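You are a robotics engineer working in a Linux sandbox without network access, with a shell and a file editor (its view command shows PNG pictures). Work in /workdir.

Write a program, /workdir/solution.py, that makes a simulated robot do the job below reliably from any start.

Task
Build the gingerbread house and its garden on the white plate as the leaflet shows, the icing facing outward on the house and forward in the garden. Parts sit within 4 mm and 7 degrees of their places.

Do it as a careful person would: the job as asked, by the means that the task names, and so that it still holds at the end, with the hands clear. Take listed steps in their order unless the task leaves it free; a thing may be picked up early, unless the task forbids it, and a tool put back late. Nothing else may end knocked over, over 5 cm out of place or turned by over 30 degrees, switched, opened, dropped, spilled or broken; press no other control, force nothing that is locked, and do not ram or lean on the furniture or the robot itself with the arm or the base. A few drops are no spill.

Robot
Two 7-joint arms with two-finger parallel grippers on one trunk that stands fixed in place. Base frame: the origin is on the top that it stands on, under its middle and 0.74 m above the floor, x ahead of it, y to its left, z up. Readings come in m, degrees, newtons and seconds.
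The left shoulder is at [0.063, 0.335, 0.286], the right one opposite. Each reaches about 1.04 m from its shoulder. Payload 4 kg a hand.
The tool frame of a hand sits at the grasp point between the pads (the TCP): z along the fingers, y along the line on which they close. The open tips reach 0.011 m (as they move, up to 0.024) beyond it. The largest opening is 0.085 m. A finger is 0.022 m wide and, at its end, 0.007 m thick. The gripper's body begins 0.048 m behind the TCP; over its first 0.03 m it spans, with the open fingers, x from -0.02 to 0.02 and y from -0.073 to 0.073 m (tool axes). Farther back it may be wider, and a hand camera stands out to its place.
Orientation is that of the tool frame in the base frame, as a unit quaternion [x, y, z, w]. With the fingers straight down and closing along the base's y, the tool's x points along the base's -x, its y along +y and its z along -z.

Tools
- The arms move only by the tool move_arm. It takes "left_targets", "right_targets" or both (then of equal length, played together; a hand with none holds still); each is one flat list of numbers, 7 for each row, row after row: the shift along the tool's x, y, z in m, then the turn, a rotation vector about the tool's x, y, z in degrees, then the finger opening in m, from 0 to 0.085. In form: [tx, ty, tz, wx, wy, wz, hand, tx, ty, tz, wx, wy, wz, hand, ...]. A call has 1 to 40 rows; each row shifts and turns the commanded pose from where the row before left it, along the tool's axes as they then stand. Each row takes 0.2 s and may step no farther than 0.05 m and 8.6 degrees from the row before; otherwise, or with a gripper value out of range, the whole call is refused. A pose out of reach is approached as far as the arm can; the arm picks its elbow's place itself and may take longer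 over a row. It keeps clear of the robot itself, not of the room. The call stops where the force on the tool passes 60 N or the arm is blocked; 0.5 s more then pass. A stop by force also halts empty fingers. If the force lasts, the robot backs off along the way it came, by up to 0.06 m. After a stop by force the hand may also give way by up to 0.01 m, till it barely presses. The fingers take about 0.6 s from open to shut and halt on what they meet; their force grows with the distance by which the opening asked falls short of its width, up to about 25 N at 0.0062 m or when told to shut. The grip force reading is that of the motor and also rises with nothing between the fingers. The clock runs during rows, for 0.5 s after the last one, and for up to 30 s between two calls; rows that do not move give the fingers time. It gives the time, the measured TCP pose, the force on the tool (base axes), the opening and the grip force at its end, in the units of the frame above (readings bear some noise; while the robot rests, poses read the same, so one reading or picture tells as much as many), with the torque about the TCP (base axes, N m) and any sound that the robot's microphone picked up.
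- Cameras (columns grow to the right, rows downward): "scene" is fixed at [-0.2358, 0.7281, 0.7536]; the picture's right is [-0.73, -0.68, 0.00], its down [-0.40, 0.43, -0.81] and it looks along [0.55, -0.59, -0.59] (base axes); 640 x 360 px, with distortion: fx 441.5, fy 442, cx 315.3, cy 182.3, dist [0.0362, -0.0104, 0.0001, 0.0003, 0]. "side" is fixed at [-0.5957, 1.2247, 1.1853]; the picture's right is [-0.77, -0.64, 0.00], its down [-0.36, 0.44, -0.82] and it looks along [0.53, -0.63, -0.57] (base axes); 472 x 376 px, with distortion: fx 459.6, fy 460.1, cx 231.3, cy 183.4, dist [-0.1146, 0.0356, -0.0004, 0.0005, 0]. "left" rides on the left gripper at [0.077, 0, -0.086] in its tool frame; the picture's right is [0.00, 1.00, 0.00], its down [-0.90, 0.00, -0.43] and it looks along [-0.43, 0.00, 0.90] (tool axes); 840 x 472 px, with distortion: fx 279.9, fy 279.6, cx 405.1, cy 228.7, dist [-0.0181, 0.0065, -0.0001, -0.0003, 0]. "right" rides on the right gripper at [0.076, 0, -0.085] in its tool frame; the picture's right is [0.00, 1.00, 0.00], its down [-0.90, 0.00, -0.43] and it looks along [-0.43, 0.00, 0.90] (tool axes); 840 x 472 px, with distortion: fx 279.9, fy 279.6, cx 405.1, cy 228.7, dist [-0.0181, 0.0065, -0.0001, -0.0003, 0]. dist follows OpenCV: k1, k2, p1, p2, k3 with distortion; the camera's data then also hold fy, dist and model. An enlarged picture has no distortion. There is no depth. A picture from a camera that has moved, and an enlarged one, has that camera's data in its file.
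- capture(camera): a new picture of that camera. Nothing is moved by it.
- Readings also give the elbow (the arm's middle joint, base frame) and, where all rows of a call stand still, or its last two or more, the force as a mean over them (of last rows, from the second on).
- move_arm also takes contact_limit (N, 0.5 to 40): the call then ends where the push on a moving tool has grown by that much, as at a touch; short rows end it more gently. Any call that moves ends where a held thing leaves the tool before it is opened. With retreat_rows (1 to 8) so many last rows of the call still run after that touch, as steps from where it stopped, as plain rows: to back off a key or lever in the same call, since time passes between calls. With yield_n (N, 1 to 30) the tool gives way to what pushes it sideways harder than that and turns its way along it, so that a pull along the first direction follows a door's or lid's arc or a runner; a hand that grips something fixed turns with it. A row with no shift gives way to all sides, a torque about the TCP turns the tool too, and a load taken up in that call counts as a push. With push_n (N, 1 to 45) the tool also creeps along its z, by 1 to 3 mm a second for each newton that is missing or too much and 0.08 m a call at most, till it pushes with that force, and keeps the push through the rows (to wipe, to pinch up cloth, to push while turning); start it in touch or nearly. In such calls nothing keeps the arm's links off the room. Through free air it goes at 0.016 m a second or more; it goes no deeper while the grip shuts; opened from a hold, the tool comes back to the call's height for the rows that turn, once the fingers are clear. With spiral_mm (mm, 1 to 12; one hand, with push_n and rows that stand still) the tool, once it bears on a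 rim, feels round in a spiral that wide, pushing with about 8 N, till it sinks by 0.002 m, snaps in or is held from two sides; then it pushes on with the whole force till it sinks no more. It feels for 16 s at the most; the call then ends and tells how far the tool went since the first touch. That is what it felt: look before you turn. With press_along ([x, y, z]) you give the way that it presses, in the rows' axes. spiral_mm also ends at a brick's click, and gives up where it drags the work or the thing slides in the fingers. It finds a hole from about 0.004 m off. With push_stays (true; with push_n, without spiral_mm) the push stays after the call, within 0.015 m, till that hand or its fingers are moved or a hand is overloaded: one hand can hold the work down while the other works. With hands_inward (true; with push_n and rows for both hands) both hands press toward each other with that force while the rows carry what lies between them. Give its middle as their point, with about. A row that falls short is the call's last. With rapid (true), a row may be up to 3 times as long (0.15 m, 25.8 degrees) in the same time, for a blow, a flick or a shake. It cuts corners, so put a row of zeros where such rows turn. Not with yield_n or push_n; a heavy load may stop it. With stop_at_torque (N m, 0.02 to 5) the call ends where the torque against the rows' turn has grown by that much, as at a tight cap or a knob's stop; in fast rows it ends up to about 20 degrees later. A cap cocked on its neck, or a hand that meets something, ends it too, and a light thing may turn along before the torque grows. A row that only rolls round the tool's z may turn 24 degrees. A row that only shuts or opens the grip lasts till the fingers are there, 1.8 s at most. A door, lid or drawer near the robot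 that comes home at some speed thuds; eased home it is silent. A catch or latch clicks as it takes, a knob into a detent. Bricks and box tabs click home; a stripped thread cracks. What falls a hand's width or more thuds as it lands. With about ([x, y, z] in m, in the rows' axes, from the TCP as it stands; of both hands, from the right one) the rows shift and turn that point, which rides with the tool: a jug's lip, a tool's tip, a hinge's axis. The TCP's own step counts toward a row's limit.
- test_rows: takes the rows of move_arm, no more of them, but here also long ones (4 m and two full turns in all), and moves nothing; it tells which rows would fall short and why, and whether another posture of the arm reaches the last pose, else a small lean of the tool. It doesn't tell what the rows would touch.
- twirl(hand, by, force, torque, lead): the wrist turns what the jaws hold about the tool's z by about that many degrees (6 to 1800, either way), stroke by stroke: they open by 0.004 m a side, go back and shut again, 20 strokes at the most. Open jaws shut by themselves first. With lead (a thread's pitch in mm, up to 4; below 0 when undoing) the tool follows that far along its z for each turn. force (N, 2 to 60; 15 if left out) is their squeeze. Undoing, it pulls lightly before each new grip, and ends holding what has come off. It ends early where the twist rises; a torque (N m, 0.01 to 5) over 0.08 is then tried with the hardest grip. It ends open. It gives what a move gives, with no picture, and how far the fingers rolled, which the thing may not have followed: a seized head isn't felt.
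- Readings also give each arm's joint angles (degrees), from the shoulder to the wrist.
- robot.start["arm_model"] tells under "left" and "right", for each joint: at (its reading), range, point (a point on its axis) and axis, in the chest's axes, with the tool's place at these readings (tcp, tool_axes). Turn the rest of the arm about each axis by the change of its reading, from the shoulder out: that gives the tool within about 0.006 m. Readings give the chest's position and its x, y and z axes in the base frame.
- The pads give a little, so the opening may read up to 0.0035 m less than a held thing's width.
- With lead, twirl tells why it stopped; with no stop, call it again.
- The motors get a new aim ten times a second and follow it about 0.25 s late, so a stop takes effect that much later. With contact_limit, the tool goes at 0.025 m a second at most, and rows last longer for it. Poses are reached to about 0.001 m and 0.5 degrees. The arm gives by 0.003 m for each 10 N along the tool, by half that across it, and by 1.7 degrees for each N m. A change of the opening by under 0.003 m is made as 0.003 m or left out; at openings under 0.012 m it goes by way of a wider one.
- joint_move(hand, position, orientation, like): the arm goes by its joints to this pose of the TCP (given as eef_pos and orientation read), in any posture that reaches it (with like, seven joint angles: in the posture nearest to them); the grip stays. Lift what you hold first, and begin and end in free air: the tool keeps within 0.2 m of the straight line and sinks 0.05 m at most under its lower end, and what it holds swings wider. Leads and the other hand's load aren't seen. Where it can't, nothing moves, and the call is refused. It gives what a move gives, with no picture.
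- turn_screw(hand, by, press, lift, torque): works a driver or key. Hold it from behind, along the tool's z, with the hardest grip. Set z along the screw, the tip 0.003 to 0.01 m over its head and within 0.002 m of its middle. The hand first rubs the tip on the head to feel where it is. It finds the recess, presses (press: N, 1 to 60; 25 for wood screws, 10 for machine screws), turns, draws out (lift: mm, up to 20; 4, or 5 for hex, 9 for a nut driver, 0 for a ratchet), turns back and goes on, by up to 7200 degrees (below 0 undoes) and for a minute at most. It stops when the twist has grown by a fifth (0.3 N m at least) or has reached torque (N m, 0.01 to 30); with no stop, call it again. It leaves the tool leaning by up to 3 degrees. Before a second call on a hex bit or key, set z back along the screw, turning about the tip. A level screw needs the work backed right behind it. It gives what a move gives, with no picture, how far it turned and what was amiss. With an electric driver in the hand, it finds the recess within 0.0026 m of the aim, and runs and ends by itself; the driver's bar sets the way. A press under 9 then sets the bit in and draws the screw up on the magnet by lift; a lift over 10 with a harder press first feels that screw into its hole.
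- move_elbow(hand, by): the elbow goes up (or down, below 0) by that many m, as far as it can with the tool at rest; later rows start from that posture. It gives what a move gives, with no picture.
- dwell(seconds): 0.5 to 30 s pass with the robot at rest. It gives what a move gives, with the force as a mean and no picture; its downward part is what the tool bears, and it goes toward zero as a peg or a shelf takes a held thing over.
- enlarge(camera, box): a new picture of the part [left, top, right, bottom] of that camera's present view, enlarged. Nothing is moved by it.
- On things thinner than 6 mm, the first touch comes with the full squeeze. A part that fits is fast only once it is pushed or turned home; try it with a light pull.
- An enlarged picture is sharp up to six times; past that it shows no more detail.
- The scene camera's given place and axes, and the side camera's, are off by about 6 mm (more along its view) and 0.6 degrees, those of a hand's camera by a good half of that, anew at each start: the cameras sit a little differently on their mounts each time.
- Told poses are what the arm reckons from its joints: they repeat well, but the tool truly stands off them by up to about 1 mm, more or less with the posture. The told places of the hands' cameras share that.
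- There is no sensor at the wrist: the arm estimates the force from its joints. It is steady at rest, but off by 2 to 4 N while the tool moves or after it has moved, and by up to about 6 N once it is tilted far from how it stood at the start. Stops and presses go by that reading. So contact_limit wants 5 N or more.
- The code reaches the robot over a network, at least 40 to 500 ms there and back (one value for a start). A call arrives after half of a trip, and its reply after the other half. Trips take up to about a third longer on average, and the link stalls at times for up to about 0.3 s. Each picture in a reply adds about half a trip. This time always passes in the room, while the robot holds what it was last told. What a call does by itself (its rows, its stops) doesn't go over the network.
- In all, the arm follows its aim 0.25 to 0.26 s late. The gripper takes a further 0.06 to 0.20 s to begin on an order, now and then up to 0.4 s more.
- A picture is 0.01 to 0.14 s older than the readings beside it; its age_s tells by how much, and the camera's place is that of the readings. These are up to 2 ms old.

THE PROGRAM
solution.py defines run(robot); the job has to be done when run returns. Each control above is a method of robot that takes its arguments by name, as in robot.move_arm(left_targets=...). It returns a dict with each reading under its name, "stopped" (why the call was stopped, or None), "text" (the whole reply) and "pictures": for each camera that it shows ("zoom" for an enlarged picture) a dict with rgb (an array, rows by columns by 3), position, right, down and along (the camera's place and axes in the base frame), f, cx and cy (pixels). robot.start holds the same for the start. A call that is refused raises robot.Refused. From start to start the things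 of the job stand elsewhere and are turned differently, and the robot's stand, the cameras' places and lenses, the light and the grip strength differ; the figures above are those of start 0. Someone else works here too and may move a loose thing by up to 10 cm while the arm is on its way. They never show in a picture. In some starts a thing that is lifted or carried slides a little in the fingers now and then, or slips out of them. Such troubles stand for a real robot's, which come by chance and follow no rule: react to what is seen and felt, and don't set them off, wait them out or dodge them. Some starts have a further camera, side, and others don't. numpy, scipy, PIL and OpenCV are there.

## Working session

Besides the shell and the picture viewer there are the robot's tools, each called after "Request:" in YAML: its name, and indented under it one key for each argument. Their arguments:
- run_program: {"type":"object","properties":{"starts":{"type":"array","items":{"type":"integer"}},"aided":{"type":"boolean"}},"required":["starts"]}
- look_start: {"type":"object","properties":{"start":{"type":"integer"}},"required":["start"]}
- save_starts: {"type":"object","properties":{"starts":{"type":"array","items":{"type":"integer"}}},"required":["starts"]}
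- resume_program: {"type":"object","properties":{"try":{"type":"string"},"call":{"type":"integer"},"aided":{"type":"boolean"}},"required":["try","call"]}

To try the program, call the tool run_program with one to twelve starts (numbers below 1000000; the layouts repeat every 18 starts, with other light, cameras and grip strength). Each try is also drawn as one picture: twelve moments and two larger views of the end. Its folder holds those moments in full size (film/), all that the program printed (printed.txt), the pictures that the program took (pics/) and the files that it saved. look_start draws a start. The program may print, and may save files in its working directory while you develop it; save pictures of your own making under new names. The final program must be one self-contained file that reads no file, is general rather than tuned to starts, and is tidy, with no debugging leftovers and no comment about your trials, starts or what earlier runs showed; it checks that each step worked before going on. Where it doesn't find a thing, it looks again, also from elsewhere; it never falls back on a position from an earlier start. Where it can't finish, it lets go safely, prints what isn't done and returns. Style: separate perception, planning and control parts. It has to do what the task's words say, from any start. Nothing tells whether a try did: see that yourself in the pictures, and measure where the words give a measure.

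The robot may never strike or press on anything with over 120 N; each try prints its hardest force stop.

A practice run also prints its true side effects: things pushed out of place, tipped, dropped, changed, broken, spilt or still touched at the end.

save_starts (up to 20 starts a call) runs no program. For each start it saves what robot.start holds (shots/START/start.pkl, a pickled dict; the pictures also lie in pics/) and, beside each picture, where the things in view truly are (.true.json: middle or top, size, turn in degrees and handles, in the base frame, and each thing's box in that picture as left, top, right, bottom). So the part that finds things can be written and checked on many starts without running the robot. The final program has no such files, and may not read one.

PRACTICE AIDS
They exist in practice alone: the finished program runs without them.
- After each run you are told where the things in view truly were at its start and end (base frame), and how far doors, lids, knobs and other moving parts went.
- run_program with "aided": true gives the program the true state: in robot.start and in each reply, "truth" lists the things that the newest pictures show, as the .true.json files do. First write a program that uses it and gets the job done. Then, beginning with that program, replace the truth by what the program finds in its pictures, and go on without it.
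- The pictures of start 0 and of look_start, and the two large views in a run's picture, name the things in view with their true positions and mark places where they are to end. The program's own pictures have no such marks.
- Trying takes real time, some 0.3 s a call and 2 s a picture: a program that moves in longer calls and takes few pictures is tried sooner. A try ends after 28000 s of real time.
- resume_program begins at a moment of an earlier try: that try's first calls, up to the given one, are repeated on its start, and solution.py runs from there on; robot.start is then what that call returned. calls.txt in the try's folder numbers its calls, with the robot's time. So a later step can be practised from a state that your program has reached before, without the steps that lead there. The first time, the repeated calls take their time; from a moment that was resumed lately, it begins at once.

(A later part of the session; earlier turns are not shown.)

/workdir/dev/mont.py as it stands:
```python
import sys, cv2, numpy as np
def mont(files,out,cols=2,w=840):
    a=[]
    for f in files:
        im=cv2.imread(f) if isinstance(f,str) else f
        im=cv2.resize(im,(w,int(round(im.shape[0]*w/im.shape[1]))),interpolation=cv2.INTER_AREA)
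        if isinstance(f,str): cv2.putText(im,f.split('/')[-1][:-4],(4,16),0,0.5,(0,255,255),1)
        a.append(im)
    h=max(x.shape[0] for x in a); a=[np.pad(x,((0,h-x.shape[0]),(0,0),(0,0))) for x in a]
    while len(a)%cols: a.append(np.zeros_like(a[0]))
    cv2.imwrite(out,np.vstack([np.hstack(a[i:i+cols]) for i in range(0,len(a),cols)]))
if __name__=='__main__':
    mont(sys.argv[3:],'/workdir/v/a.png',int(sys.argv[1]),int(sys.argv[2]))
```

```bash
cd /workdir; cat dev/lib.py dev/build.py dev/force_room.py; ls dev; ls runs | tail -30; ls runs/038_start153 | head -30; df -h /workdir | tail -1
```

```text
import glob, pickle, sys, time, os
log=noted=keep=report_parts=lambda *a,**k:None
_D={}
step6=lambda T:step_of(T)*[1e3,1e3,1e3,57.3,57.3,57.3]
_d=os.path.dirname(os.path.abspath(__file__))+'/../src/'
for _f in sorted(glob.glob(_d+'s[0-9]*.py')): exec(compile(open(_f).read(),_f,'exec'))
np.set_printoptions(suppress=True,precision=2,linewidth=170)
def load(f): return pickle.load(open(f,'rb'))
DATA=sorted(glob.glob('/workdir/runs/01[12]_*'))
def truth(d,name): return [t for t in load(d+'/overw.pkl')['truth'] if t['name']==name]
def draw(view,items,scale=1,reach=0.001,blockers=None):
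    im=cv2.resize(view.rgb.astype(np.uint8)[...,::-1],None,fx=scale,fy=scale,interpolation=cv2.INTER_CUBIC).copy()
    px=lambda P:np.round(((view.project(P)+.5)*scale-.5)*16).astype(int)
    for shape,pose in items:
        for c,p,n in shape.contours(transform(inverse(pose),view.eye)):
            if len(p):
                for u in px(transform(pose,p)): cv2.circle(im,tuple(int(v) for v in np.clip(u,-1e6,1e6)),12,(255,0,255),-1,cv2.LINE_AA,4)
        e=trace(view,shape,pose,reach)
        for u in px(e.points+e.offsets[:,None]*e.normals): cv2.circle(im,tuple(int(v) for v in u),12,(255,255,0),-1,cv2.LINE_AA,4)
    return im
sys.path.insert(0,'/workdir/dev')
from mont import mont
def yaw_of(T): return np.degrees(np.arctan2(T[1,0],T[0,0]))
SH={p.shape.name:p.shape for p in ALL_PLACES}
def kept(f):
    d=load(f); rgb=cv2.imdecode(d['png'],1); T=d['told']
    v=View(dict(rgb=rgb,right=T[:3,0],down=T[:3,1],along=T[:3,2],position=T[:3,3],f=d['f'],cx=d['middle'][0],cy=d['middle'][1]),blockers=d['blockers']); v.pose=d['pose']
    v.items=[(SH[n],p) for n,p in d['items']]; v.truth=d['truth']; return v
import glob, sys, re
src=''.join(open(f).read() for f in sorted(glob.glob('/workdir/src/s[0-9]*.py')))
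if 'final' in sys.argv:
    src=''.join(l for l in src.splitlines(True) if not l.rstrip().endswith('#DBG')).rstrip()+'\n'
else:
    src+=open('/workdir/dev/dbg.py').read()
    for a in sys.argv[1:]: src+=open(a).read()
compile(src,'solution.py','exec')
open('/workdir/solution.py','w').write(src); print(len(src.splitlines()),'lines')
_D['room'] = True
D2.pkl
ba.py
base.py
bias.py
build.py
cal.pkl
cal2.pkl
contact.py
dbg.py
dry.py
e1.py
e10.py
e11.py
e2.py
e3.py
e4.py
e5.py
e6.py
e7.py
e8.py
e9.py
ed.py
entries.py
fencecase.py
force_room.py
grips.py
heldcmp.py
heldset.py
heldtest.py
inhand.py
kin.py
lib.py
lolly.py
lolly2.py
ls.py
meas.py
memtop.py
mont.py
near.py
p.py
parts.pkl
pickfit4.py
pickfit5.py
pickset.py
pickstats.py
regcmp.py
regset.py
regshow.py
regtest.py
replay.py
res.py
seat.py
side.py
stats.py
survtest.py
t1.py
t2.py
t3.py
t4.py
t_cal.py
t_cal2.py
t_roof.py
t_roof2.py
t_roof3.py
tr.py
treefit.py
treefit2.py
treefit3.py
treeview.py
036_start139
036_start140
036_start141
036_start142
036_start143
036_start144
036_start145
036_start146
036_start147
036_start148
037_start149
037_start150
037_start151
037_start152
037_start153
037_start154
037_start155
037_start156
037_start157
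037_start158
037_start159
037_start160
038_start149
038_start152
038_start153
038_start154
038_start156
038_start157
038_start159
038_start160
calls.txt
film
film.png
k001_view.jpg
k001_view.pkl
k002_view.jpg
k002_view.pkl
k003_view.jpg
k003_view.pkl
k004_view.jpg
k004_view.pkl
k005_view.jpg
k005_view.pkl
k006_view.jpg
k006_view.pkl
k007_view.jpg
k007_view.pkl
k008_view.jpg
k008_view.pkl
k009_view.jpg
k009_view.pkl
k010_view.jpg
k010_view.pkl
k011_view.jpg
k011_view.pkl
k012_view.jpg
k012_view.pkl
k013_view.jpg
k013_view.pkl
k014_view.jpg
/dev/vda        252G   19G   63G  24% /
```

```bash
cd /workdir; cat dev/dbg.py; cat dev/lolly.py; grep -n "lollipop" runs/038_start153/log.txt | head; sed -n '/== red lollipop/,$p' runs/038_start153/log.txt | cut -c1-230 | head -90
```

```text
# ---- development only ----
import pickle, time, traceback, os
np.set_printoptions(suppress=True, precision=2, linewidth=200)
_D = dict(n=0, t=0.0, calls=0, truth=None, f=None)
def log(*a):
    if _D['f']: print('[%4.0f c%d]' % (_D['t'], _D['calls']), *a, file=_D['f'], flush=True)
def yaw_of(T): return round(float(np.degrees(np.arctan2(T[1, 0], T[0, 0]))), 2)
def step6(T): return step_of(T) * [1e3, 1e3, 1e3, 57.3, 57.3, 57.3]
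def noted(arm, reply):
    _D['t'] = reply['time']
    if reply.get('stopped'): log('STOPPED', arm.side, reply['stopped'], arm.force)
    for line in reply['text'].split('\n'):
        if any(w in line for w in ('sound', 'thud', 'crack', 'click', 'snap', 'short', 'reach')) and _D['calls']: log('TEXT', line[:300])
def begin(robot):
    _D['f'] = open('log.txt', 'w')
    for name in ('move_arm', 'joint_move', 'enlarge', 'capture', 'dwell'):
        def wrap(fn, name=name):
            def call(**kw):
                _D['calls'] += 1
                try: r = fn(**kw)
                except Exception as e:
                    log('REFUSED', name, str(e)[:300], {k: np.round(v, 3) for k, v in kw.items() if k in ('position', 'like')}); raise
                if r.get('truth') and name in ('enlarge', 'capture'): _D['truth'] = r['truth']
                return r
            return call
        setattr(robot, name, wrap(getattr(robot, name)))
def keep(name, view, items=(), edges=None, dots=None):
    _D['n'] += 1
    base = 'k%03d_%s' % (_D['n'], name)
    rgb = view.rgb.astype(np.uint8)
    pickle.dump(dict(png=cv2.imencode('.png', rgb)[1], pose=view.pose, told=view.told, f=view.f, middle=view.middle, blockers=view.blockers,
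                     items=[(s.name, p) for s, p in items], truth=_D['truth']), open(base + '.pkl', 'wb'))
    im = rgb[..., ::-1].copy()
    extra = dots
    dots = lambda P, c: [cv2.circle(im, tuple(int(v) for v in np.clip(u, -1e6, 1e6)), 14, c, -1, cv2.LINE_AA, 4) for u in np.round(view.project(P) * 16)]
    for shape, pose in items:
        for c, p, n in shape.contours(transform(inverse(pose), view.eye)):
            if len(p): dots(transform(pose, p), (255, 0, 255))
    for e, c in ((edges, (255, 255, 0)), (getattr(view, 'plate_trace', None), (0, 200, 0))):
        if e is not None and len(e.points): dots(e.points + e.offsets[:, None] * e.normals, c)
    if extra is not None and len(extra): dots(extra, (0, 0, 255))
    cv2.imwrite(base + '.jpg', im, [cv2.IMWRITE_JPEG_QUALITY, 88])
    log('   >', base)
def report_parts(parts):
    for p in parts: log('   found', p.shape.name, p.centre * 1e3, yaw_of(p.pose), 'q %.2f' % getattr(p, 'quality', 0), p.sure)
def give_up(setbacks): return setbacks.total() >= _D.get('limit', 5)
def restore(job): pass
def save_state(job):
    w = job.world
    pickle.dump(dict(calls=_D['calls'], plates={a.side: p for a, p in w.plates.items()}, loose=[(p.shape.name, p.pose, p.sure) for p in w.loose],
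                     built={ALL_PLACES.index(k): v for k, v in w.built.items()}, vacant=w.vacant, far=w.far_edge,
                     arms={a.side: (a.mount, a.correction, a.opening, a.kinematics.__dict__) for a in w.arms}), open('state%02d_c%d.pkl' % (len(w.built), _D['calls']), 'wb'))
    log('STATE', len(w.built))
    if len(w.built) >= _D.get('stop', 99): raise SystemExit
_run = run
def run(robot):
    try: _run(robot)
    except SystemExit: pass
    except Exception:
        log(traceback.format_exc()); print(traceback.format_exc()[-600:])
"""Scenes at the lollipop step, with the red lollipop lying anywhere on its tray."""
import sys; sys.path.insert(0,'/workdir/dev')
from lib import *
class R:
    def __init__(s,k): s.start=load(f'/workdir/shots/{k}/start.pkl')
RED_PLACE=LEAFLET[6][1]
def scene(k):
    plate,ps=load('/workdir/dev/parts.pkl')[k]; crew=Crew(R(k)); w=crew.world
    for a in w.arms:
        a.joints=REST.copy(); a.pose=a.kinematics.forward(REST[None])[0][0]; w.plates[a]=plate
    parts=[Part(SH[n],levelled(p,resting_poses(SH[n]))) for n,p in ps]
    w.loose=[p for p in parts if p.shape in (FENCE,MAN)]
    w.built={pl:pl.pose for pl in ALL_PLACES[:ALL_PLACES.index(RED_PLACE)]}
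    w.vacant=[p.centre for p in parts if p.shape is ROOF]
    w.far_edge=max(p.balls[:,0].max() for p in parts)
    trees=sorted([p for p in parts if p.shape is TREE],key=lambda p:p.centre[1]); man=[p for p in parts if p.shape is MAN][0]
    y=unit((trees[1].centre-man.centre)*[1,1,0]); x=np.cross(y,UP)
    tray=make_pose(np.column_stack([x,y,UP]),trees[0].centre*[1,1,0]-0.094*x)
    holders=[holder_balls(p) for p in parts if p.shape in (TREE,FENCE,MAN,YELLOW_LOLLIPOP)]
    posts=as_balls([(0.0,-0.021,0.012),(-0.044-0.03,-0.095,0.012),(-0.044+0.03,-0.095,0.012)],0.006)
    w.clutter=join_balls(holders+[move_balls(tray,posts)])
    return crew,tray
def lying(x,y,yaw): return Part(RED_LOLLIPOP,shift(x,y)@turn('z',yaw)@shift(x=-0.036)@resting_poses(RED_LOLLIPOP)[0])
def touches(part,w):
    other=join_balls([w.clutter]+[p.balls for p in w.loose if p is not part]); b=part.balls
    return (np.linalg.norm(b[:,None,:3]-other[None,:,:3],axis=2)-b[:,3:]-other[:,3]).min()
def pick_cost(w,part,arm):
    best={}; grasps=grasps_of(part); ob=w.obstacles(arm,part,REST[None])
    for grip in dict.fromkeys(g.grip for g in grasps):
        gs=[g for g in grasps if g.grip is grip]
        c,_=station_costs(arm,part.shape,part.pose@np.array([g.tool for g in gs]),gs,UP,ob); best[grip]=(c+[g.cost for g in gs]).min()
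    return min(best.values())
if __name__=='__main__':
    crew,tray=scene(10); w=crew.world
    p=lying(0.265,-0.294,110); w.loose.append(p); t=time.time()
    print('154: gap',touches(p,w),[pick_cost(w,p,a) for a in w.arms],time.time()-t)
    w.loose=[q for q in w.loose if q is p or np.linalg.norm(q.centre-p.centre)>0.05]; print('without fence',[pick_cost(w,p,a) for a in w.arms])
    rng=np.random.default_rng(1); out=[]
    for i in range(int(sys.argv[1])):
        k=i%18; crew,tray=scene(k); w=crew.world
        while True:
            p=lying(*transform(tray,[*rng.uniform(-0.085,0.085,2),0])[:2],rng.uniform(0,360))
            if touches(p,w)>0: break
        g=touches(p,w); near=min(w.loose,key=lambda q:cKDTree(q.balls[:,:3]).query(p.balls[:,:3])[0].min()); w.loose.append(p)
        c=pick_cost(w,p,w.arms[0]); c2=c3=c
        if c>12:
            c2=pick_cost(w,p,w.arms[1]); w.loose.remove(near); c3=pick_cost(w,p,w.arms[0])
            print(k,transform(inverse(tray),p.centre)[:2]*1e3,'gap %.0f'%(g/MM),'right %.1f left %.1f; without %s %.1f'%(c,c2,near.shape.name,c3),flush=True)
        out.append((c,min(c,c2),c3))
    out=np.array(out); print('blocked',np.isinf(out).mean(0))
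16:[ 107 c35]    found red lollipop [ 372.65 -258.58   12.56] -166.82 q 1.00 True
20:[ 107 c35]    found yellow lollipop [ 231.09 -314.09   37.22] 152.14 q 0.89 True
450:[ 737 c452] == yellow lollipop by left cost 0.2
498:[ 829 c509]    again red lollipop q 0.42 [  0.17  -0.64   0.99 -13.45   0.     2.01]
502:[ 829 c509]    again red lollipop q 0.42 [ 0.12 -0.35  0.3   0.   -0.   -0.  ]
506:[ 829 c509]    found red lollipop [ 375.67 -270.96   12.53] -152.72 q 0.94 True
529:[ 901 c533]    again red lollipop q 0.93 [-0.28  0.09 -1.37  0.04 -0.   -0.01]
532:[ 901 c533]    again red lollipop q 0.98 [ 0.07  0.82  0.56  0.02 -0.   -0.  ]
535:[ 901 c533] == red lollipop by right cost 3.9
551:[ 982 c565]    again red lollipop q 0.90 [-0.19  0.26 -1.11  0.05  0.   -0.01]
[ 901 c533] == red lollipop by right cost 3.9
[ 939 c538]    > k152_pick
[ 939 c538]   pick look q 0.89 n 121 [-0.06 -0.86 -0.48  0.07  0.   -0.01]
[ 942 c540]    > k153_pick
[ 942 c540]   pick look q 0.89 n 121 [ 0.02 -0.19 -0.02 -0.08  0.    0.01]
[ 945 c542]   at grasp [ 0.1   0.16  0.02 -0.    0.03 -0.06]
[ 946 c543]    grip 24.8 -> 24.4 0.0 N
[ 948 c544]    grip 23.5 -> 23.7 0.0 N
[ 949 c545]    grip 22.9 -> 23.1 1.8 N
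[ 951 c546]    grip 22.5 -> 23.1 0.9 N
[ 953 c547]    grip 22.5 -> 23.1 2.5 N
[ 957 c549]   lifted gap 23.1 force 1.8
[ 971 c557] STATE 10
[ 975 c561]    > k154_view
[ 979 c563]    > k155_view
[ 982 c565]    > k156_view
[ 982 c565]    again red lollipop q 0.90 [-0.19  0.26 -1.11  0.05  0.   -0.01]
[ 982 c565]    again red lollipop q 0.86 [ 0.03 -0.56  0.03  0.11  0.   -0.02]
[ 982 c565]    > k157_clutter
[ 982 c565] == red lollipop by right cost 8.3
[ 992 c569]    > k158_pick
[ 992 c569]   pick look q 0.82 n 121 [ 0.06  0.41  0.42  0.04  0.   -0.01]
[ 994 c571]    > k159_pick
[ 994 c571]   pick look q 0.84 n 121 [-0.03  0.14 -0.19 -0.11  0.    0.02]
[ 997 c573]   at grasp [-0.01  0.23  0.07  0.22 -0.36  0.01]
[ 999 c574]    grip 24.8 -> 24.8 0.0 N
[1001 c575]    grip 23.9 -> 24.1 0.0 N
[1002 c576]    grip 23.2 -> 23.1 1.2 N
[1004 c577]    grip 22.5 -> 23.1 2.6 N
[1008 c579]   lifted gap 23.1 force 2.1
[1020 c584]   watcher True [0.1  0.18 0.16]
[1020 c585]    plate q 0.40 n 8 [-0.13  0.06 -0.06  0.    0.01  0.01]
[1020 c586]    plate q 0.00 n 0 [-0.  0.  0.  0. -0. -0.]
[1020 c586]    > k160_put
[1020 c586]    > k161_put
[1020 c586]    part q 0.72 [(91, 118), (15, 30)] [ 4.54  0.23 -0.72 -0.32 -0.07 -0.05] from seat [  5.03  -0.33 149.09  -0.56   0.02  -0.24]
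[1025 c589]    plate q 0.91 n 115 [-0.71  0.58 -0.26  0.01 -0.09  0.03]
[1025 c590]    plate q 0.98 n 134 [ 1.01 -0.05  0.56 -0.08 -0.09  0.  ]
[1025 c590]    > k162_put
[1025 c590]    > k163_put
[1025 c590]    part q 0.54 [(88, 118), (33, 106)] [ 0.12  0.3  -1.28  0.16 -0.45 -0.12] from seat [-0.15 -0.08 26.67  0.3  -0.22  0.14]
[1030 c593]    plate q 0.91 n 137 [-0.09  0.05  0.17  0.   -0.01 -0.03]
[1030 c594]    plate q 0.95 n 107 [-0.03  0.14  0.09 -0.05 -0.04  0.01]
[1030 c594]    > k164_put
[1030 c594]    > k165_put
[1030 c594]    part q 0.53 [(84, 118), (35, 105)] [ 0.24 -0.3   0.28 -0.01 -0.12 -0.21] from seat [ 0.1   0.08 15.2  -0.12 -0.05 -0.07]
[1032 c595]     h 12.5 lag -0.0 push 0.9 [-0.04  0.14 -0.   -0.12 -0.05 -0.07] F [-0.8  1.2  3.2] g 23.1/3.0
[1032 c596]     h 9.9 lag 0.6 push -0.1 [-0.3   0.25  0.6  -0.12 -0.05 -0.07] F [-1.   0.7  3.1] g 23.1/2.5
[1034 c597]     h 7.9 lag 1.5 push 2.3 [ 0.54 -0.41  1.53 -0.1  -0.15 -0.06] F [-0.8  1.3  5.5] g 23.1/2.1
[1034 c598]    plate q 0.94 n 124 [ 0.35 -0.12  0.03 -0.   -0.02 -0.04]
[1034 c599]    plate q 1.00 n 85 [ 0.13 -0.16 -0.12 -0.   -0.02  0.01]
[1034 c599]    > k166_put
[1034 c599]    > k167_put
[1034 c599]    part q 0.56 [(81, 109), (34, 95)] [-0.57  0.58  1.42  1.02  0.63 -0.22] from seat [-0.14  0.49 10.86  0.94  0.48 -0.25]
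[1034 c599]   enter rise 3.0 far 3.1
[1036 c602]    plate q 0.92 n 129 [-0.1   0.09  0.22 -0.01  0.01  0.01]
[1036 c603]    plate q 0.92 n 106 [-0.02  0.04 -0.02 -0.04 -0.   -0.  ]
[1036 c603]    > k168_put
[1036 c603]    > k169_put
[1036 c603]    part q 0.52 [(81, 118), (36, 105)] [-0.63  0.44  1.78  0.39  0.6  -0.16] from seat [-0.26  0.27 16.07  0.61  0.25 -0.22]
[1038 c604]     h 12.5 lag -0.1 push 1.3 [-0.41 -0.29 -0.1   0.01  0.13 -0.22] F [-1.2  0.9  2.1] g 23.1/2.0
[1039 c605]     h 9.9 lag 0.5 push 1.6 [ 0.59 -0.14  0.55  0.04 -0.02 -0.24] F [-1.4  1.8  3.7] g 23.1/2.5
[1040 c606]     h 7.9 lag 1.3 push 3.2 [ 0.31 -0.25  1.35  0.04 -0.02 -0.24] F [-1.1  1.8  5.3] g 22.7/2.3
[1040 c607]    plate q 0.93 n 131 [ 0.05  0.04 -0.31 -0.    0.01 -0.  ]
[1040 c608]    plate q 0.99 n 80 [ 0.1  -0.13 -0.08  0.03  0.    0.  ]
[1040 c608]    > k170_put
[1040 c608]    > k171_put
[1040 c608]    part q 0.57 [(81, 106), (35, 97)] [ 0.04  0.3   1.86  0.09  0.31 -0.02] from seat [ 0.28  0.07 11.4   0.11  0.28 -0.26]
[1040 c608]   enter rise 3.2 far 3.3
[1042 c611]    plate q 0.93 n 128 [ 0.03 -0.09 -0.06 -0.01 -0.01 -0.01]
[1042 c612]    plate q 0.99 n 93 [-0.11  0.1   0.11 -0.02 -0.01 -0.01]
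[1046 c613]   watcher True [0.   0.29 0.16]
[1046 c614]    plate q 1.00 n 187 [ 1.29  0.03  0.83 -0.02 -0.17  0.06]
[1046 c614]    > k172_put
[1046 c614]    > k173_put
[1046 c614]    > k174_put
[1046 c614]    part q 0.44 [(79, 119), (37, 106), (25, 95)] [-0.12  0.21  2.22 -0.04  0.6  -0.02] from seat [-0.12 -0.1  16.52 -0.08  0.61  0.24]
[1048 c615]     h 12.5 lag 0.2 push -0.3 [ 0.28 -0.08  0.21 -0.35  0.08  0.22] F [-1.3  0.3  2.2] g 23.1/2.2
[1049 c616]     h 9.9 lag 0.7 push 1.8 [ 0.38  0.53  0.77  0.16 -0.08  0.29] F [-0.5  0.9  4. ] g 23.1/1.9
[1049 c617]    plate q 0.90 n 130 [-0.05  0.03  0.25 -0.01 -0.01  0.02]
[1049 c618]    plate q 1.00 n 162 [ 0.01  0.07  0.09  0.04 -0.06  0.05]
[1049 c618]    > k175_put
[1049 c618]    > k176_put
[1049 c618]    part q 0.63 [(86, 112), (40, 89)] [-0.19 -0.38  0.75 -0.    1.98 -0.27] from seat [ 0.22  0.1  11.18  0.16  1.89  0.  ]
[1049 c618]   enter rise 3.5 far 4.1
[1052 c621]    plate q 0.91 n 131 [-0.04  0.05 -0.15  0.01  0.   -0.01]
[1052 c622]    plate q 1.00 n 181 [ 0.02 -0.02  0.03 -0.   -0.02 -0.01]
[1052 c622]    > k177_put
[1052 c622]    > k178_put
[1052 c622]    part q 0.52 [(80, 120), (35, 101)] [-0.02 -0.56  0.58 -0.1   2.59 -0.21] from seat [-0.26 -0.13 14.76  0.16  2.52  0.12]
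```

```bash
cd /workdir; cat src/s4_planning.py
```

```text
# ==================================================================================================
# Planning
# ==================================================================================================

FINGER_TIP = 24 * MM
WIDE_OPEN = 85 * MM
OPEN_BY = 9 * MM
BACK_OFF = 45 * MM
HEADROOM = 0.14
REST = np.radians([-35, 5, 0, 80, 0, 95, 0])
MAST = as_balls([(0, 0, 0.02), (0, 0, 0.08), (0, 0, 0.13)], 0.062)
MAST = join_balls([MAST, as_balls([(-0.45 * rise, 0, 0.14 + rise) for rise in span(0.03, 0.7, 0.04)], 0.04)])


# ---- The arms ----

def hand_balls(opening):
    """The gripper, its camera and the wrist, in the tool's frame."""
    half, tip = opening / MM / 2, FINGER_TIP / MM - 13 * (max(opening - 10 * MM, 0) / (75 * MM)) ** 2
    links = np.linspace((half + 14, tip - 40), (55 + half / 5, -62), 5).tolist() + [(46, -74), (32, -85)]
    finger = [(x, half + 3.5, tip - back, 3.5) for x in (-7.8, -2.6, 2.6, 7.8) for back in (3.2, 9)]
    finger += [(x, half + 8, tip - back, 6) for x in (-5.5, 5.5) for back in (12, 20, 28, 35)]
    finger += [(x, y, z, 10) for x in (-8, 8) for y, z in links]
    body = [(0, 0, -72, 24), (0, 0, -105, 40), (0, 0, -135, 40), (-38, 0, -101, 26), (84, 0, -98, 27),
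            (55, 0, -118, 24), (55, -18, -180, 34), (55, 18, -180, 34)]
    body += [(0, 0, z, 50) for z in (-180, -225, -270, -310)]
    return np.array(finger + [(x, -y, z, r) for x, y, z, r in finger] + body) * MM


class Kinematics:
    """One arm's joints, from the robot's own model of it. Joint angles are in radians here."""

    def __init__(self, start, side):
        model = start["arm_model"][side]
        chest = make_pose(np.array(start["chest axes"]).T, start["chest position"])
        self.zero, self.limits = np.radians(model["at"]), np.radians(model["range"])
        self.limits[3, 0] = np.radians(12)
        self.axes = unit(np.array(model["axis"]) @ chest[:3, :3].T)
        self.points = transform(chest, model["point"])
        self.tool = make_pose(Rotation.from_quat(start[side + "_orientation"]).as_matrix(), start[side + "_eef_pos"])
        self.shoulder = self.points[1]
        self.upper_arm, self.forearm = (np.linalg.norm(self.points[i + 2] - self.points[i]) for i in (1, 3))
        self.wrist_to_tool = np.linalg.norm(self.tool[:3, 3] - self.points[5])
        self.column = as_balls([(*self.shoulder[:2], z) for z in span(0.0, self.shoulder[2], 0.05)], 0.053)

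    def forward(self, joints):
        """Tool poses, and the joints' points and axes, for a stack of postures."""
        chain, points, axes = np.tile(np.eye(4), (len(joints), 1, 1)), [], []
        for point, axis, angles in zip(self.points, self.axes, (joints - self.zero).T):
            points.append(chain[:, :3, :3] @ point + chain[:, :3, 3])
            axes.append(chain[:, :3, :3] @ axis)
            link = np.tile(np.eye(4), (len(joints), 1, 1))
            link[:, :3, :3] = Rotation.from_rotvec(angles[:, None] * axis).as_matrix()
            link[:, :3, 3] = point - link[:, :3, :3] @ point
            chain = chain @ link
        return chain @ self.tool, np.stack(points, 1), np.stack(axes, 1)

    def solve(self, tools):
        """Elbow-up postures for a stack of tool poses, and their degrees to the nearest joint limit."""
        def angle_about(axis, first, second):
            return np.arctan2(dot(np.cross(first, second), axis), dot(first, second))

        wrist = tools[:, :3, 3] - self.wrist_to_tool * tools[:, :3, 2]
        reach, a, b = wrist - self.shoulder, self.upper_arm, self.forearm
        far = np.clip(np.linalg.norm(reach, axis=1), 0.15, a + b - 0.004)
        joints = np.zeros((len(tools), 7))
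        joints[:, 0] = np.sign(self.axes[0, 2]) * np.arctan2(reach[:, 1], reach[:, 0])
        joints[:, 1] = np.radians(angle_between(reach, UP)) - np.arccos((a * a + far * far - b * b) / (2 * a * far))
        joints[:, 3] = np.pi - np.arccos((a * a + b * b - far * far) / (2 * a * b))
        for _ in range(3):
            _, points, axes = self.forward(joints)
            rates = np.cross(axes[:, [0, 1, 3]], points[:, 5:6] - points[:, [0, 1, 3]])
            normal = rates @ rates.transpose(0, 2, 1) + 1e-5 * np.eye(3)
            step = np.linalg.solve(normal, rates @ (wrist - points[:, 5])[..., None])
            joints[:, [0, 1, 3]] += np.clip(step[..., 0], -0.4, 0.4)
        reached, points, axes = self.forward(joints)
        hinge = unit(np.cross(reached[:, :3, 2], tools[:, :3, 2]))
        joints[:, 4] = angle_about(axes[:, 4], axes[:, 5], hinge)
        joints[:, 5] = angle_about(hinge, reached[:, :3, 2], tools[:, :3, 2])
        flipped = np.abs(joints[:, 4]) > np.radians(125)
        joints[flipped, 4] -= np.pi * np.sign(joints[flipped, 4])
        joints[flipped, 5] *= -1
        reached, _, axes = self.forward(joints)
        joints[:, 6] = angle_about(axes[:, 6], reached[:, :3, 0], tools[:, :3, 0])
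        miss = np.linalg.norm(self.forward(joints)[0][:, :3, 3] - tools[:, :3, 3], axis=1)
        margin = np.degrees(np.minimum(joints - self.limits[:, 0], self.limits[:, 1] - joints).min(1))
        margin = np.minimum(margin, np.degrees(np.abs(joints[:, 5])) - 10)
        return joints, np.where(miss < 4 * MM, margin, -90.0)

    def body(self, joints, in_tool):
        """For a stack of postures, the balls that ride on the tool followed by those of the links."""
        tools, points, _ = self.forward(joints)
        shoulder, elbow, wrist = points[:, 1], points[:, 3], points[:, 5]
        links = np.concatenate([np.linspace(shoulder, elbow, 9)[2:], np.linspace(elbow, wrist, 7)[1:]])
        links = np.concatenate([links, np.full(links.shape[:2] + (1,), 0.055)], axis=2).transpose(1, 0, 2)
        return np.concatenate([move_balls(tools, in_tool), links], axis=1)


# ---- What is in the way ----

class Obstacles:
    """What one arm has to keep clear of. Beyond the far edge of the work, unknown things may stand."""
    FAR = 40 * MM

    def __init__(self, balls, column, far_edge, floor=TRAY_FLOOR):
        fine = balls[:, 3] < 9 * MM
        self.fine, self.coarse = balls[fine], balls[~fine]
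        self.column, self.far_edge, self.floor = column, far_edge, floor
        self.tree = cKDTree(self.fine[:, :3])

    def gap(self, bodies):
        """The least distance of each body in a stack from the known obstacles and from the trays."""
        def against(balls, others):
            these, those = balls[..., :3], others[:, :3]
            squares = dot(these, these)[..., None] - 2 * these @ those.T + dot(those, those)
            return (np.sqrt(np.maximum(squares, 0)) - others[:, 3] - balls[..., 3:]).min((1, 2))

        slim = bodies[0, :, 3] < 9 * MM
        over_floor = bodies[..., 2] - bodies[..., 3] - np.where(slim, self.floor, 25 * MM)
        distance, nearest = self.tree.query(bodies[..., :3], distance_upper_bound=0.07)
        to_fine = distance - np.r_[self.fine[:, 3], 0.0][nearest] - bodies[..., 3]
        on_hand = bodies[:, ~slim & (bodies[0, :, 3] < 0.054)]
        gaps = [over_floor.min(1), to_fine.min(1), against(bodies, self.coarse), against(on_hand, self.column)]
        return np.minimum(np.min(gaps, axis=0), self.FAR)

    def height(self, bodies, near_floor=HEADROOM):
        """How far each body stays above anything that could stand unnoticed on the table."""
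        beyond = bodies[..., 0] + bodies[..., 3] - self.far_edge
        floor = np.where(beyond > 0, HEADROOM + 0.15 * ramp(beyond, 0.08, 0.17), near_floor)
        return (bodies[..., 2] - bodies[..., 3] - floor).min(1)

    def room(self, bodies):
        """The clearance for free motion, which stays above the work."""
        return np.minimum(self.gap(bodies) - 20 * MM, self.height(bodies))


class World:
    """What is known of the table. Each arm keeps its own pose of the plate, as the two differ slightly."""

    def __init__(self, arms):
        self.arms, self.workers, self.plates = arms, arms, {}
        self.loose, self.built = [], {}
        self.clutter, self.vacant = NO_BALLS, []
        self.far_edge = 0.4
        self.failed = []

    def other(self, arm):
        return self.arms[1 - self.arms.index(arm)]

    def supposing(self, **changes):
        world = copy.copy(self)
        vars(world).update(changes)
        return world

    def parts(self, arm, but=None):
        return [part for part in self.loose if part is not but] + parts_on(self.plates.get(arm), self.built)

    def open_places(self):
        """The empty places of the first step of the leaflet that has any."""
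        steps = ([place for place in step if place not in self.built] for step in LEAFLET)
        return next(filter(None, steps), [])

    def lacking(self):
        """The shapes that are still needed but are neither in a hand nor known to lie anywhere."""
        at_hand = [part for part in self.loose + [arm.held for arm in self.arms] if part and part.sure]
        needed = Counter(place.shape for place in ALL_PLACES if place not in self.built)
        return list(needed - Counter(part.shape for part in at_hand))

    def adopt(self, arm, part):
        """Notes a part that has been found: as built if it sits in a place of its own, else as loose."""
        pose = inverse(self.plates[arm]) @ part.pose
        for place in ALL_PLACES:
            if place.shape is part.shape and part.sure and place not in self.built and place.holds(pose):
                self.built[place] = pose
                return
        self.loose.append(part)

    def obstacles(self, arm, but=None, other_postures=None):
        """All that an arm must avoid but one part; the other arm counts in the given postures or as it stands."""
        balls = [part.balls for part in self.parts(arm, but)]
        balls += [self.clutter, MAST, self.other(arm).balls(other_postures)]
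        floor = min(TRAY_FLOOR, np.min(but.balls[:, 2] - but.balls[:, 3])) if but else TRAY_FLOOR
        return Obstacles(join_balls(balls), arm.kinematics.column, self.far_edge, floor)


def plan_routes(kinematics, start, goal, in_tool, obstacles):
    """Lists of postures that lead from start to goal through free air by straight joint motion, simplest first."""
    def room(first, last):
        steps = np.linspace(first, last, 2 + int(np.degrees(np.abs(last - first).max()) / 3))
        return obstacles.room(kinematics.body(steps, in_tool)).min()

    needed = min(room(start, start), room(goal, goal), 0.0) - 6 * MM
    ends = kinematics.forward(np.array([start, goal]))[0]
    lifts = [kinematics.solve(shifted(ends, rise * UP)) for rise in (0.06, 0.14)]
    first, last = ([[]] + [[joints[i]] for joints, margin in lifts if margin[i] > 2] for i in (0, 1))
    rests = [np.r_[base, REST[1:6], roll] for base in (REST[0], start[0], goal[0]) for roll in (start[6], goal[6])]
    for middle in [[]] + [[posture] for posture in rests]:
        routes = ([start, *before, *middle, *after, goal] for before, after in itertools.product(first, last))
        free = (route for route in routes if all(room(a, b) >= needed for a, b in zip(route, route[1:])))
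        yield from itertools.islice(free, 1)


# ---- Views ----

def camera_pose(eye, target, roll=0.0, squint=0.0):
    """A hand camera's pose that has the target in the part of its picture which the fingers leave free."""
    along = unit(target - eye)
    right = unit(np.cross(UP, along))
    level = make_pose(np.column_stack([right, np.cross(along, right), along]), eye)
    return level @ turn("z", roll) @ turn("y", squint) @ turn("x", -14)


def eyes_near(target, azimuth, elevation, distance):
    """Camera places about a wished-for one, each with the cost of its departure."""
    return [(target + (distance + farther) * direction(azimuth + turned, min(elevation + raised, 86)),
             abs(turned) / 15 + raised / 8 + farther / 0.05)
            for turned in (0, -15, 15, -30, 30, -50, 50) for raised in (0, 8, 16) for farther in (0, 0.05, 0.1)]


def sight_share(part, eye, blockers=NO_BALLS, backdrop=NO_BALLS):
    """The share of a part's lower silhouette that an eye can see, and tell from what is behind it."""
    contours = part.shape.contours(transform(inverse(part.pose), eye))
    points = transform(part.pose, np.vstack([points for _, points, _ in contours]))
    points = points[points[:, 2] < part.balls[:, 2].min() + 35 * MM][::2]
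    lost = np.maximum(hidden(points, eye, blockers), 0.7 * hidden(points, eye, backdrop, behind=0.3))
    return np.sum(1.0 - lost) / max(len(points), 28 if part.shape in LOLLIPOPS else 20)


def eyes_beside(part, other_eye, blockers, backdrop):
    """Camera places that see a held part across another eye's line of sight."""
    foot = part.centre
    foot[2] = part.balls[:, 2].min() + 15 * MM
    other = unit((other_eye - foot) * [1, 1, 0])
    eyes = []
    for azimuth, elevation in itertools.product(range(0, 360, 15), (28, 38, 48, 58)):
        across = length(np.cross(other, direction(azimuth, 0)))
        if across > 0.55:
            way = direction(azimuth, elevation)
            share = sight_share(part, foot + 0.3 * way, blockers, backdrop)
            cost = 6 * (1 - across) + 8 * (1 - share) + elevation / 20
            eyes += [(foot + distance * way, cost + distance / 0.1) for distance in (0.26, 0.33, 0.4) if share > 0.25]
    return foot, eyes


def plan_views(arm, target, eyes, rolls, squints, obstacles):
    """The postures that give one of the views: best first, and last those to which the straight way is blocked."""
    def free(postures):
        return obstacles.room(arm.kinematics.body(postures, arm.in_tool())) > 0 if len(postures) else []

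    views = [(eye, roll, squint, cost + abs(squint) / 40)
             for (eye, cost), roll, squint in itertools.product(eyes, rolls, squints)]
    if not views:
        return
    tools = np.array([camera_pose(eye, target, roll, squint) for eye, roll, squint, _ in views]) @ inverse(arm.camera)
    joints, margin = arm.kinematics.solve(tools)
    costs = np.array([view[3] for view in views]) + np.degrees(np.abs(joints - arm.joints).max(1)) / 90
    joints, blocked = joints[margin > 5][np.argsort(costs[margin > 5])], []
    for batch in np.split(joints, range(40, len(joints), 40)):
        for posture in batch[free(batch)]:
            if free(np.linspace(arm.joints, posture, 8)[3:-1]).all():
                yield posture
            else:
                blocked.append(posture)
    yield from blocked


# ---- Grasps ----

@dataclass(frozen=True)
class Grip:
    """The opening that the fingers read on a thing, the least that may be asked without harm, and a firm force."""
    width: float
    least: float
    firm: float = 2.9


FACE_GRIP = Grip(6.9 * MM, 6.1 * MM)
KNOB_GRIP = Grip(17.0 * MM, 15.8 * MM)
HEAD_GRIP = Grip(20.8 * MM, 19.5 * MM)
BALL_GRIP = Grip(23.5 * MM, 20.0 * MM)
STICK_GRIP = Grip(6.2 * MM, 5.5 * MM, firm=1.4)
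CANDY_GRIP = Grip(10.6 * MM, 9.4 * MM)
FACE_SPOTS = {WINDOW_GABLE: [(0, 103)], DOOR_GABLE: [(0, 103)], TREE: [(0, 65)], MAN: [(0, 61)],
              WALL: [(0, 54), (-16, 54), (16, 54)], FENCE: [(0, 30), (-14.4, 30), (14.4, 30)]}


@dataclass(eq=False)
class Grasp:
    """The tool's pose in a part's frame, and the spot between the pads in the tool's frame."""
    tool: np.ndarray
    spot: np.ndarray
    grip: Grip
    cost: float


def pinches(frame, tilt, grip, depth, cost=0.0, sideways=0.0):
    """Both ways to pinch a frame's origin along its y, coming down its z and tilted about that y."""
    for flip in (1, -1):
        spot = np.array([flip * sideways, 0.0, FINGER_TIP - depth])
        tool = frame @ turn("y", 180 + tilt) @ turn("z", 90 - 90 * flip) @ shift(*-spot)
        yield Grasp(tool, spot, grip, cost)


def low_corner_depth(reach, tilt):
    """How far past a spot the tips may go if their lowest corner is to reach so far below it."""
    return (reach - 11 * MM * abs(np.sin(np.radians(tilt)))) / np.cos(np.radians(tilt))


def grasps_of(part):
    """The grasps that suit a part's shape and come more or less from above."""
    shape, grasps = part.shape, []
    for x, z in FACE_SPOTS.get(shape, []):
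        for tilt in span(-55, 55, 5):
            grasps += pinches(shift(x * MM, 0, z * MM), tilt, FACE_GRIP, 9 * MM, abs(x) / 12)
    if shape is MAN:
        for tilt in span(-30, 30, 7.5):
            depth = min(6.5 * MM, low_corner_depth(9 * MM, tilt))
            grasps += pinches(shift(z=59.5 * MM) @ turn("z", 90), tilt, HEAD_GRIP, depth)
    if shape is ROOF:
        for azimuth, tilt in itertools.product(range(0, 180, 30), span(-40, 40, 10)):
            frame = shift(y=-SKIN - 9 * MM) @ turn("x", 90) @ turn("z", azimuth)
            grasps += pinches(frame, tilt, KNOB_GRIP, low_corner_depth(6.5 * MM, tilt), abs(tilt) / 20)
    if shape is CANDY:
        for roll, tilt in itertools.product(span(-45, 45, 15), span(-30, 30, 10)):
            grasps += pinches(turn("x", roll), tilt, CANDY_GRIP, low_corner_depth(3 * MM, tilt), abs(tilt) / 20)
    if shape in LOLLIPOPS and not part.lies:
        for azimuth, tilt in itertools.product(range(0, 360, 30), (0, 15, 25, 35)):
            grasps += pinches(shift(z=BALL_HEIGHT) @ turn("z", azimuth), tilt, BALL_GRIP, 6 * MM)
    elif shape in LOLLIPOPS:
        tilts = (35, 45, 55, 65, 82, 97, 112)
        for azimuth, tilt, skew in itertools.product(range(0, 360, 15), tilts, span(-30, 30, 15)):
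            frame, sideways = turn("z", azimuth) @ turn("y", tilt) @ turn("z", skew), 4 * MM * (tilt < 60)
            grasps += pinches(shift(z=BALL_HEIGHT) @ frame, 0, BALL_GRIP, 5 * MM, abs(skew) / 15, sideways)
            if tilt > 80 and skew == 0:
                grasps += pinches(shift(z=35 * MM) @ frame, 0, STICK_GRIP, 3 * MM, 3.0)
    rises = part.pose[2, :3] @ np.array([grasp.tool[:3, :3] for grasp in grasps])
    steepest = 0.4 if shape in LOLLIPOPS else 0.75
    return [grasp for grasp, (_, y, z) in zip(grasps, rises) if z < -0.55 and abs(y) < steepest]


def symmetries_of(shape):
    """The turns in a part's own frame that leave it looking the same."""
    if shape is ROOF:
        return [np.eye(4), turn("y", 180)]
    if shape is CANDY:
        return [turn("z", end) @ turn("x", roll) for end in (0, 180) for roll in span(-45, 45, 15)]
    if shape in LOLLIPOPS:
        return [turn("z", yaw) for yaw in range(0, 360, 15)]
    return [np.eye(4)]


# ---- Picking and placing ----

def aloft(tools, in_tool):
    """The tool poses raised until all that rides on the tool is above the work."""
    balls = move_balls(tools, in_tool)
    lowest = (balls[..., 2] - balls[..., 3]).min(-1)
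    return shifted(tools, np.maximum(HEADROOM + 15 * MM - lowest, 0.0)[..., None] * UP)


def station_costs(arm, shape, tools, grasps, way_out, obstacles):
    """What it costs to take or leave a part with each of the tool poses, and the postures with the part aloft.

    The cost is infinite where it can't be done.
    """
    hand = hand_balls(grasps[0].grip.width + OPEN_BY)
    backed, raised = tools @ shift(z=-BACK_OFF), shifted(tools, 30 * MM * way_out)
    raised_parts = raised @ inverse(np.array([grasp.tool for grasp in grasps]))
    bottoms = move_balls(raised_parts, shape.balls[::4])[..., 2].min(1)
    carried = shifted(raised, np.maximum(HEADROOM + 20 * MM - bottoms, 0.0)[:, None] * UP)
    stops = np.array([aloft(backed, hand), backed, tools, raised, aloft(carried, hand)])
    joints, margin = arm.kinematics.solve(stops.reshape(-1, 4, 4))
    joints, margin = joints.reshape(5, -1, 7), margin.reshape(5, -1).min(0)
    swing = np.degrees(np.abs(np.diff(joints, axis=0)).max((0, 2)))
    costs = np.full(len(tools), np.inf)
    able = np.flatnonzero((margin > 1) & (swing < 50))
    if len(able):
        stages = [joints[2], (joints[1] + 3 * joints[2]) / 4, joints[1], joints[3], joints[0], joints[4]]
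        bodies = [arm.kinematics.body(stage[able], hand) for stage in stages]
        gap = np.min([obstacles.gap(body) for body in bodies], axis=0)
        bulk = np.min([obstacles.gap(body[:, body[0, :, 3] > 15 * MM]) for body in bodies], axis=0)
        links = np.min([obstacles.gap(body[:, body[0, :, 3] > 9 * MM]) for body in bodies], axis=0)
        unknown = -np.minimum(obstacles.height(bodies[0], 0.0), 0.0)
        lean = angle_between(tools[able, :3, 2], -UP)
        cost = (lean / 25) ** 2 + 3 * ramp(gap, 6 * MM, MM) + 3 * ramp(links, 30 * MM, 3 * MM) + unknown / (15 * MM)
        cost += 4 * ramp(bulk, 10 * MM, 4 * MM) + 2 * ramp(margin[able], 10, 2)
        costs[able] = np.where((gap > MM) & (links > 4 * MM), cost, np.inf)
    return costs, joints[4]


@dataclass(eq=False)
class Transfer:
    """Which arm takes which part how to which place, and the part's pose there, in the place's frame."""
    arm: object
    part: Part
    grasp: Grasp
    place: Place
    goal: np.ndarray
    cost: float
    eyes_tried: list = field(default_factory=list)


def transfers_by(arm, part, grasps, place, frame, obstacles):
    """The better ways for one arm to bring a part to a place with some grasps of one kind."""
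    tools = part.pose @ np.array([grasp.tool for grasp in grasps])
    picks, lifted = station_costs(arm, part.shape, tools, grasps, part.way_out, obstacles)
    picks += [grasp.cost for grasp in grasps]
    pairs = [(i, place.pose @ symmetry) for i in np.argsort(picks)[:40] if np.isfinite(picks[i])
             for symmetry in symmetries_of(part.shape)]
    if not pairs:
        return
    chosen = [i for i, _ in pairs]
    tools = np.array([frame @ shifted(goal, place.drop * place.way_out) @ grasps[i].tool for i, goal in pairs])
    way_out = frame[:3, :3] @ place.way_out
    costs, arrived = station_costs(arm, part.shape, tools, [grasps[i] for i in chosen], way_out, obstacles)
    costs += picks[chosen] + np.degrees(np.abs(arrived - lifted[chosen]).max(1)) / 250
    for k in np.argsort(costs)[:8]:
        if np.isfinite(costs[k]):
            rise = (place.depth + 3 * MM) * UP
            eye, goal = transform(tools[k], arm.camera[:3, 3]) + rise, pairs[k][1]
            unseen = 1 - sight_share(Part(part.shape, shifted(frame @ goal, rise)), eye, obstacles.fine)
            yield Transfer(arm, part, grasps[chosen[k]], place, goal, costs[k] + 4 * unseen)


def cost_of(transfer):
    return transfer.cost if transfer else 100.0


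def plan_transfer(world, part, place, on_plate=True):
    """The best way for a free arm to bring a part to a place, or None. Grasps that have failed cost more."""
    transfers, grasps, arms = [], grasps_of(part), [arm for arm in world.workers if not arm.held]
    for grasp, failed in itertools.product(grasps, world.failed):
        if failed.part.shape is part.shape and np.abs(failed.grasp.tool - grasp.tool).max() < 0.2:
            grasp.cost += 1.5
    for arm, grip in itertools.product(arms, dict.fromkeys(grasp.grip for grasp in grasps)):
        frame, obstacles = world.plates[arm] if on_plate else np.eye(4), world.obstacles(arm, part, REST[None])
        alike = [grasp for grasp in grasps if grasp.grip is grip]
        transfers += transfers_by(arm, part, alike, place, frame, obstacles)
    return min(transfers, key=cost_of, default=None)


def plan_next(world, parts, places):
    """The easiest transfer of the best way to share out like parts among their places."""
    plans = {(part, place): plan_transfer(world, part, place) for part in parts for place in places}
    shares = [list(zip(some_parts, some_places)) for some_parts in itertools.permutations(parts)
              for some_places in itertools.permutations(places)]
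    best = min(shares, key=lambda share: sum(cost_of(plans[pair]) for pair in share))
    return min((plans[pair] for pair in best), key=cost_of)


def plan_from_lying(world, part, place):
    """A transfer of a lying lollipop to its place or, if that is too awkward, to a vacant spot where it is not."""
    direct = plan_transfer(world, part, place)
    if cost_of(direct) < 11:
        return direct
    lying = resting_poses(part.shape)[0]
    stages = [shift(*spot[:2]) @ turn("z", yaw) @ shift(x=-BALL_HEIGHT / 2) @ lying
              for spot in world.vacant for yaw in range(0, 360, 30)]
    costs = np.array([cost_of(plan_transfer(world, Part(part.shape, stage), place)) for stage in stages])
    log('staging', cost_of(direct), np.sort(costs)[:4])  #DBG
    for i in np.argsort(costs)[:6]:
        staging = plan_transfer(world, part, Place(part.shape, stages[i], UP, 0.0), on_plate=False)
        if staging and costs[i] + 3 < cost_of(direct):
            return staging
    return direct


def plan_making_room(world, part, place):
    """A transfer of the biscuit beside a lying lollipop, by the arm that is less needed for the lollipop."""
    biscuits = [other for other in world.loose if other.shape in UPRIGHT_BISCUITS and other.sure]
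    if not biscuits or any(arm.held for arm in world.arms):
        return None
    biscuit = min(biscuits, key=lambda other: length(other.centre - part.centre))
    goals = [goal for goal in ALL_PLACES if goal.shape is biscuit.shape and goal not in world.built]
    options = []
    for arm in world.arms:
        later = world.supposing(workers=[arm], built={**world.built, place: place.pose})
        early = min((plan_transfer(later, biscuit, goal) for goal in goals), key=cost_of, default=None)
        cleared = world.supposing(workers=[world.other(arm)], loose=[p for p in world.loose if p is not biscuit])
        follower = early and plan_from_lying(cleared, part, place)
        log('room', arm.side, cost_of(early), cost_of(follower))  #DBG
        options += [(early.cost + follower.cost, early)] if follower else []
    return min(options, key=lambda option: option[0])[1] if options else None
```

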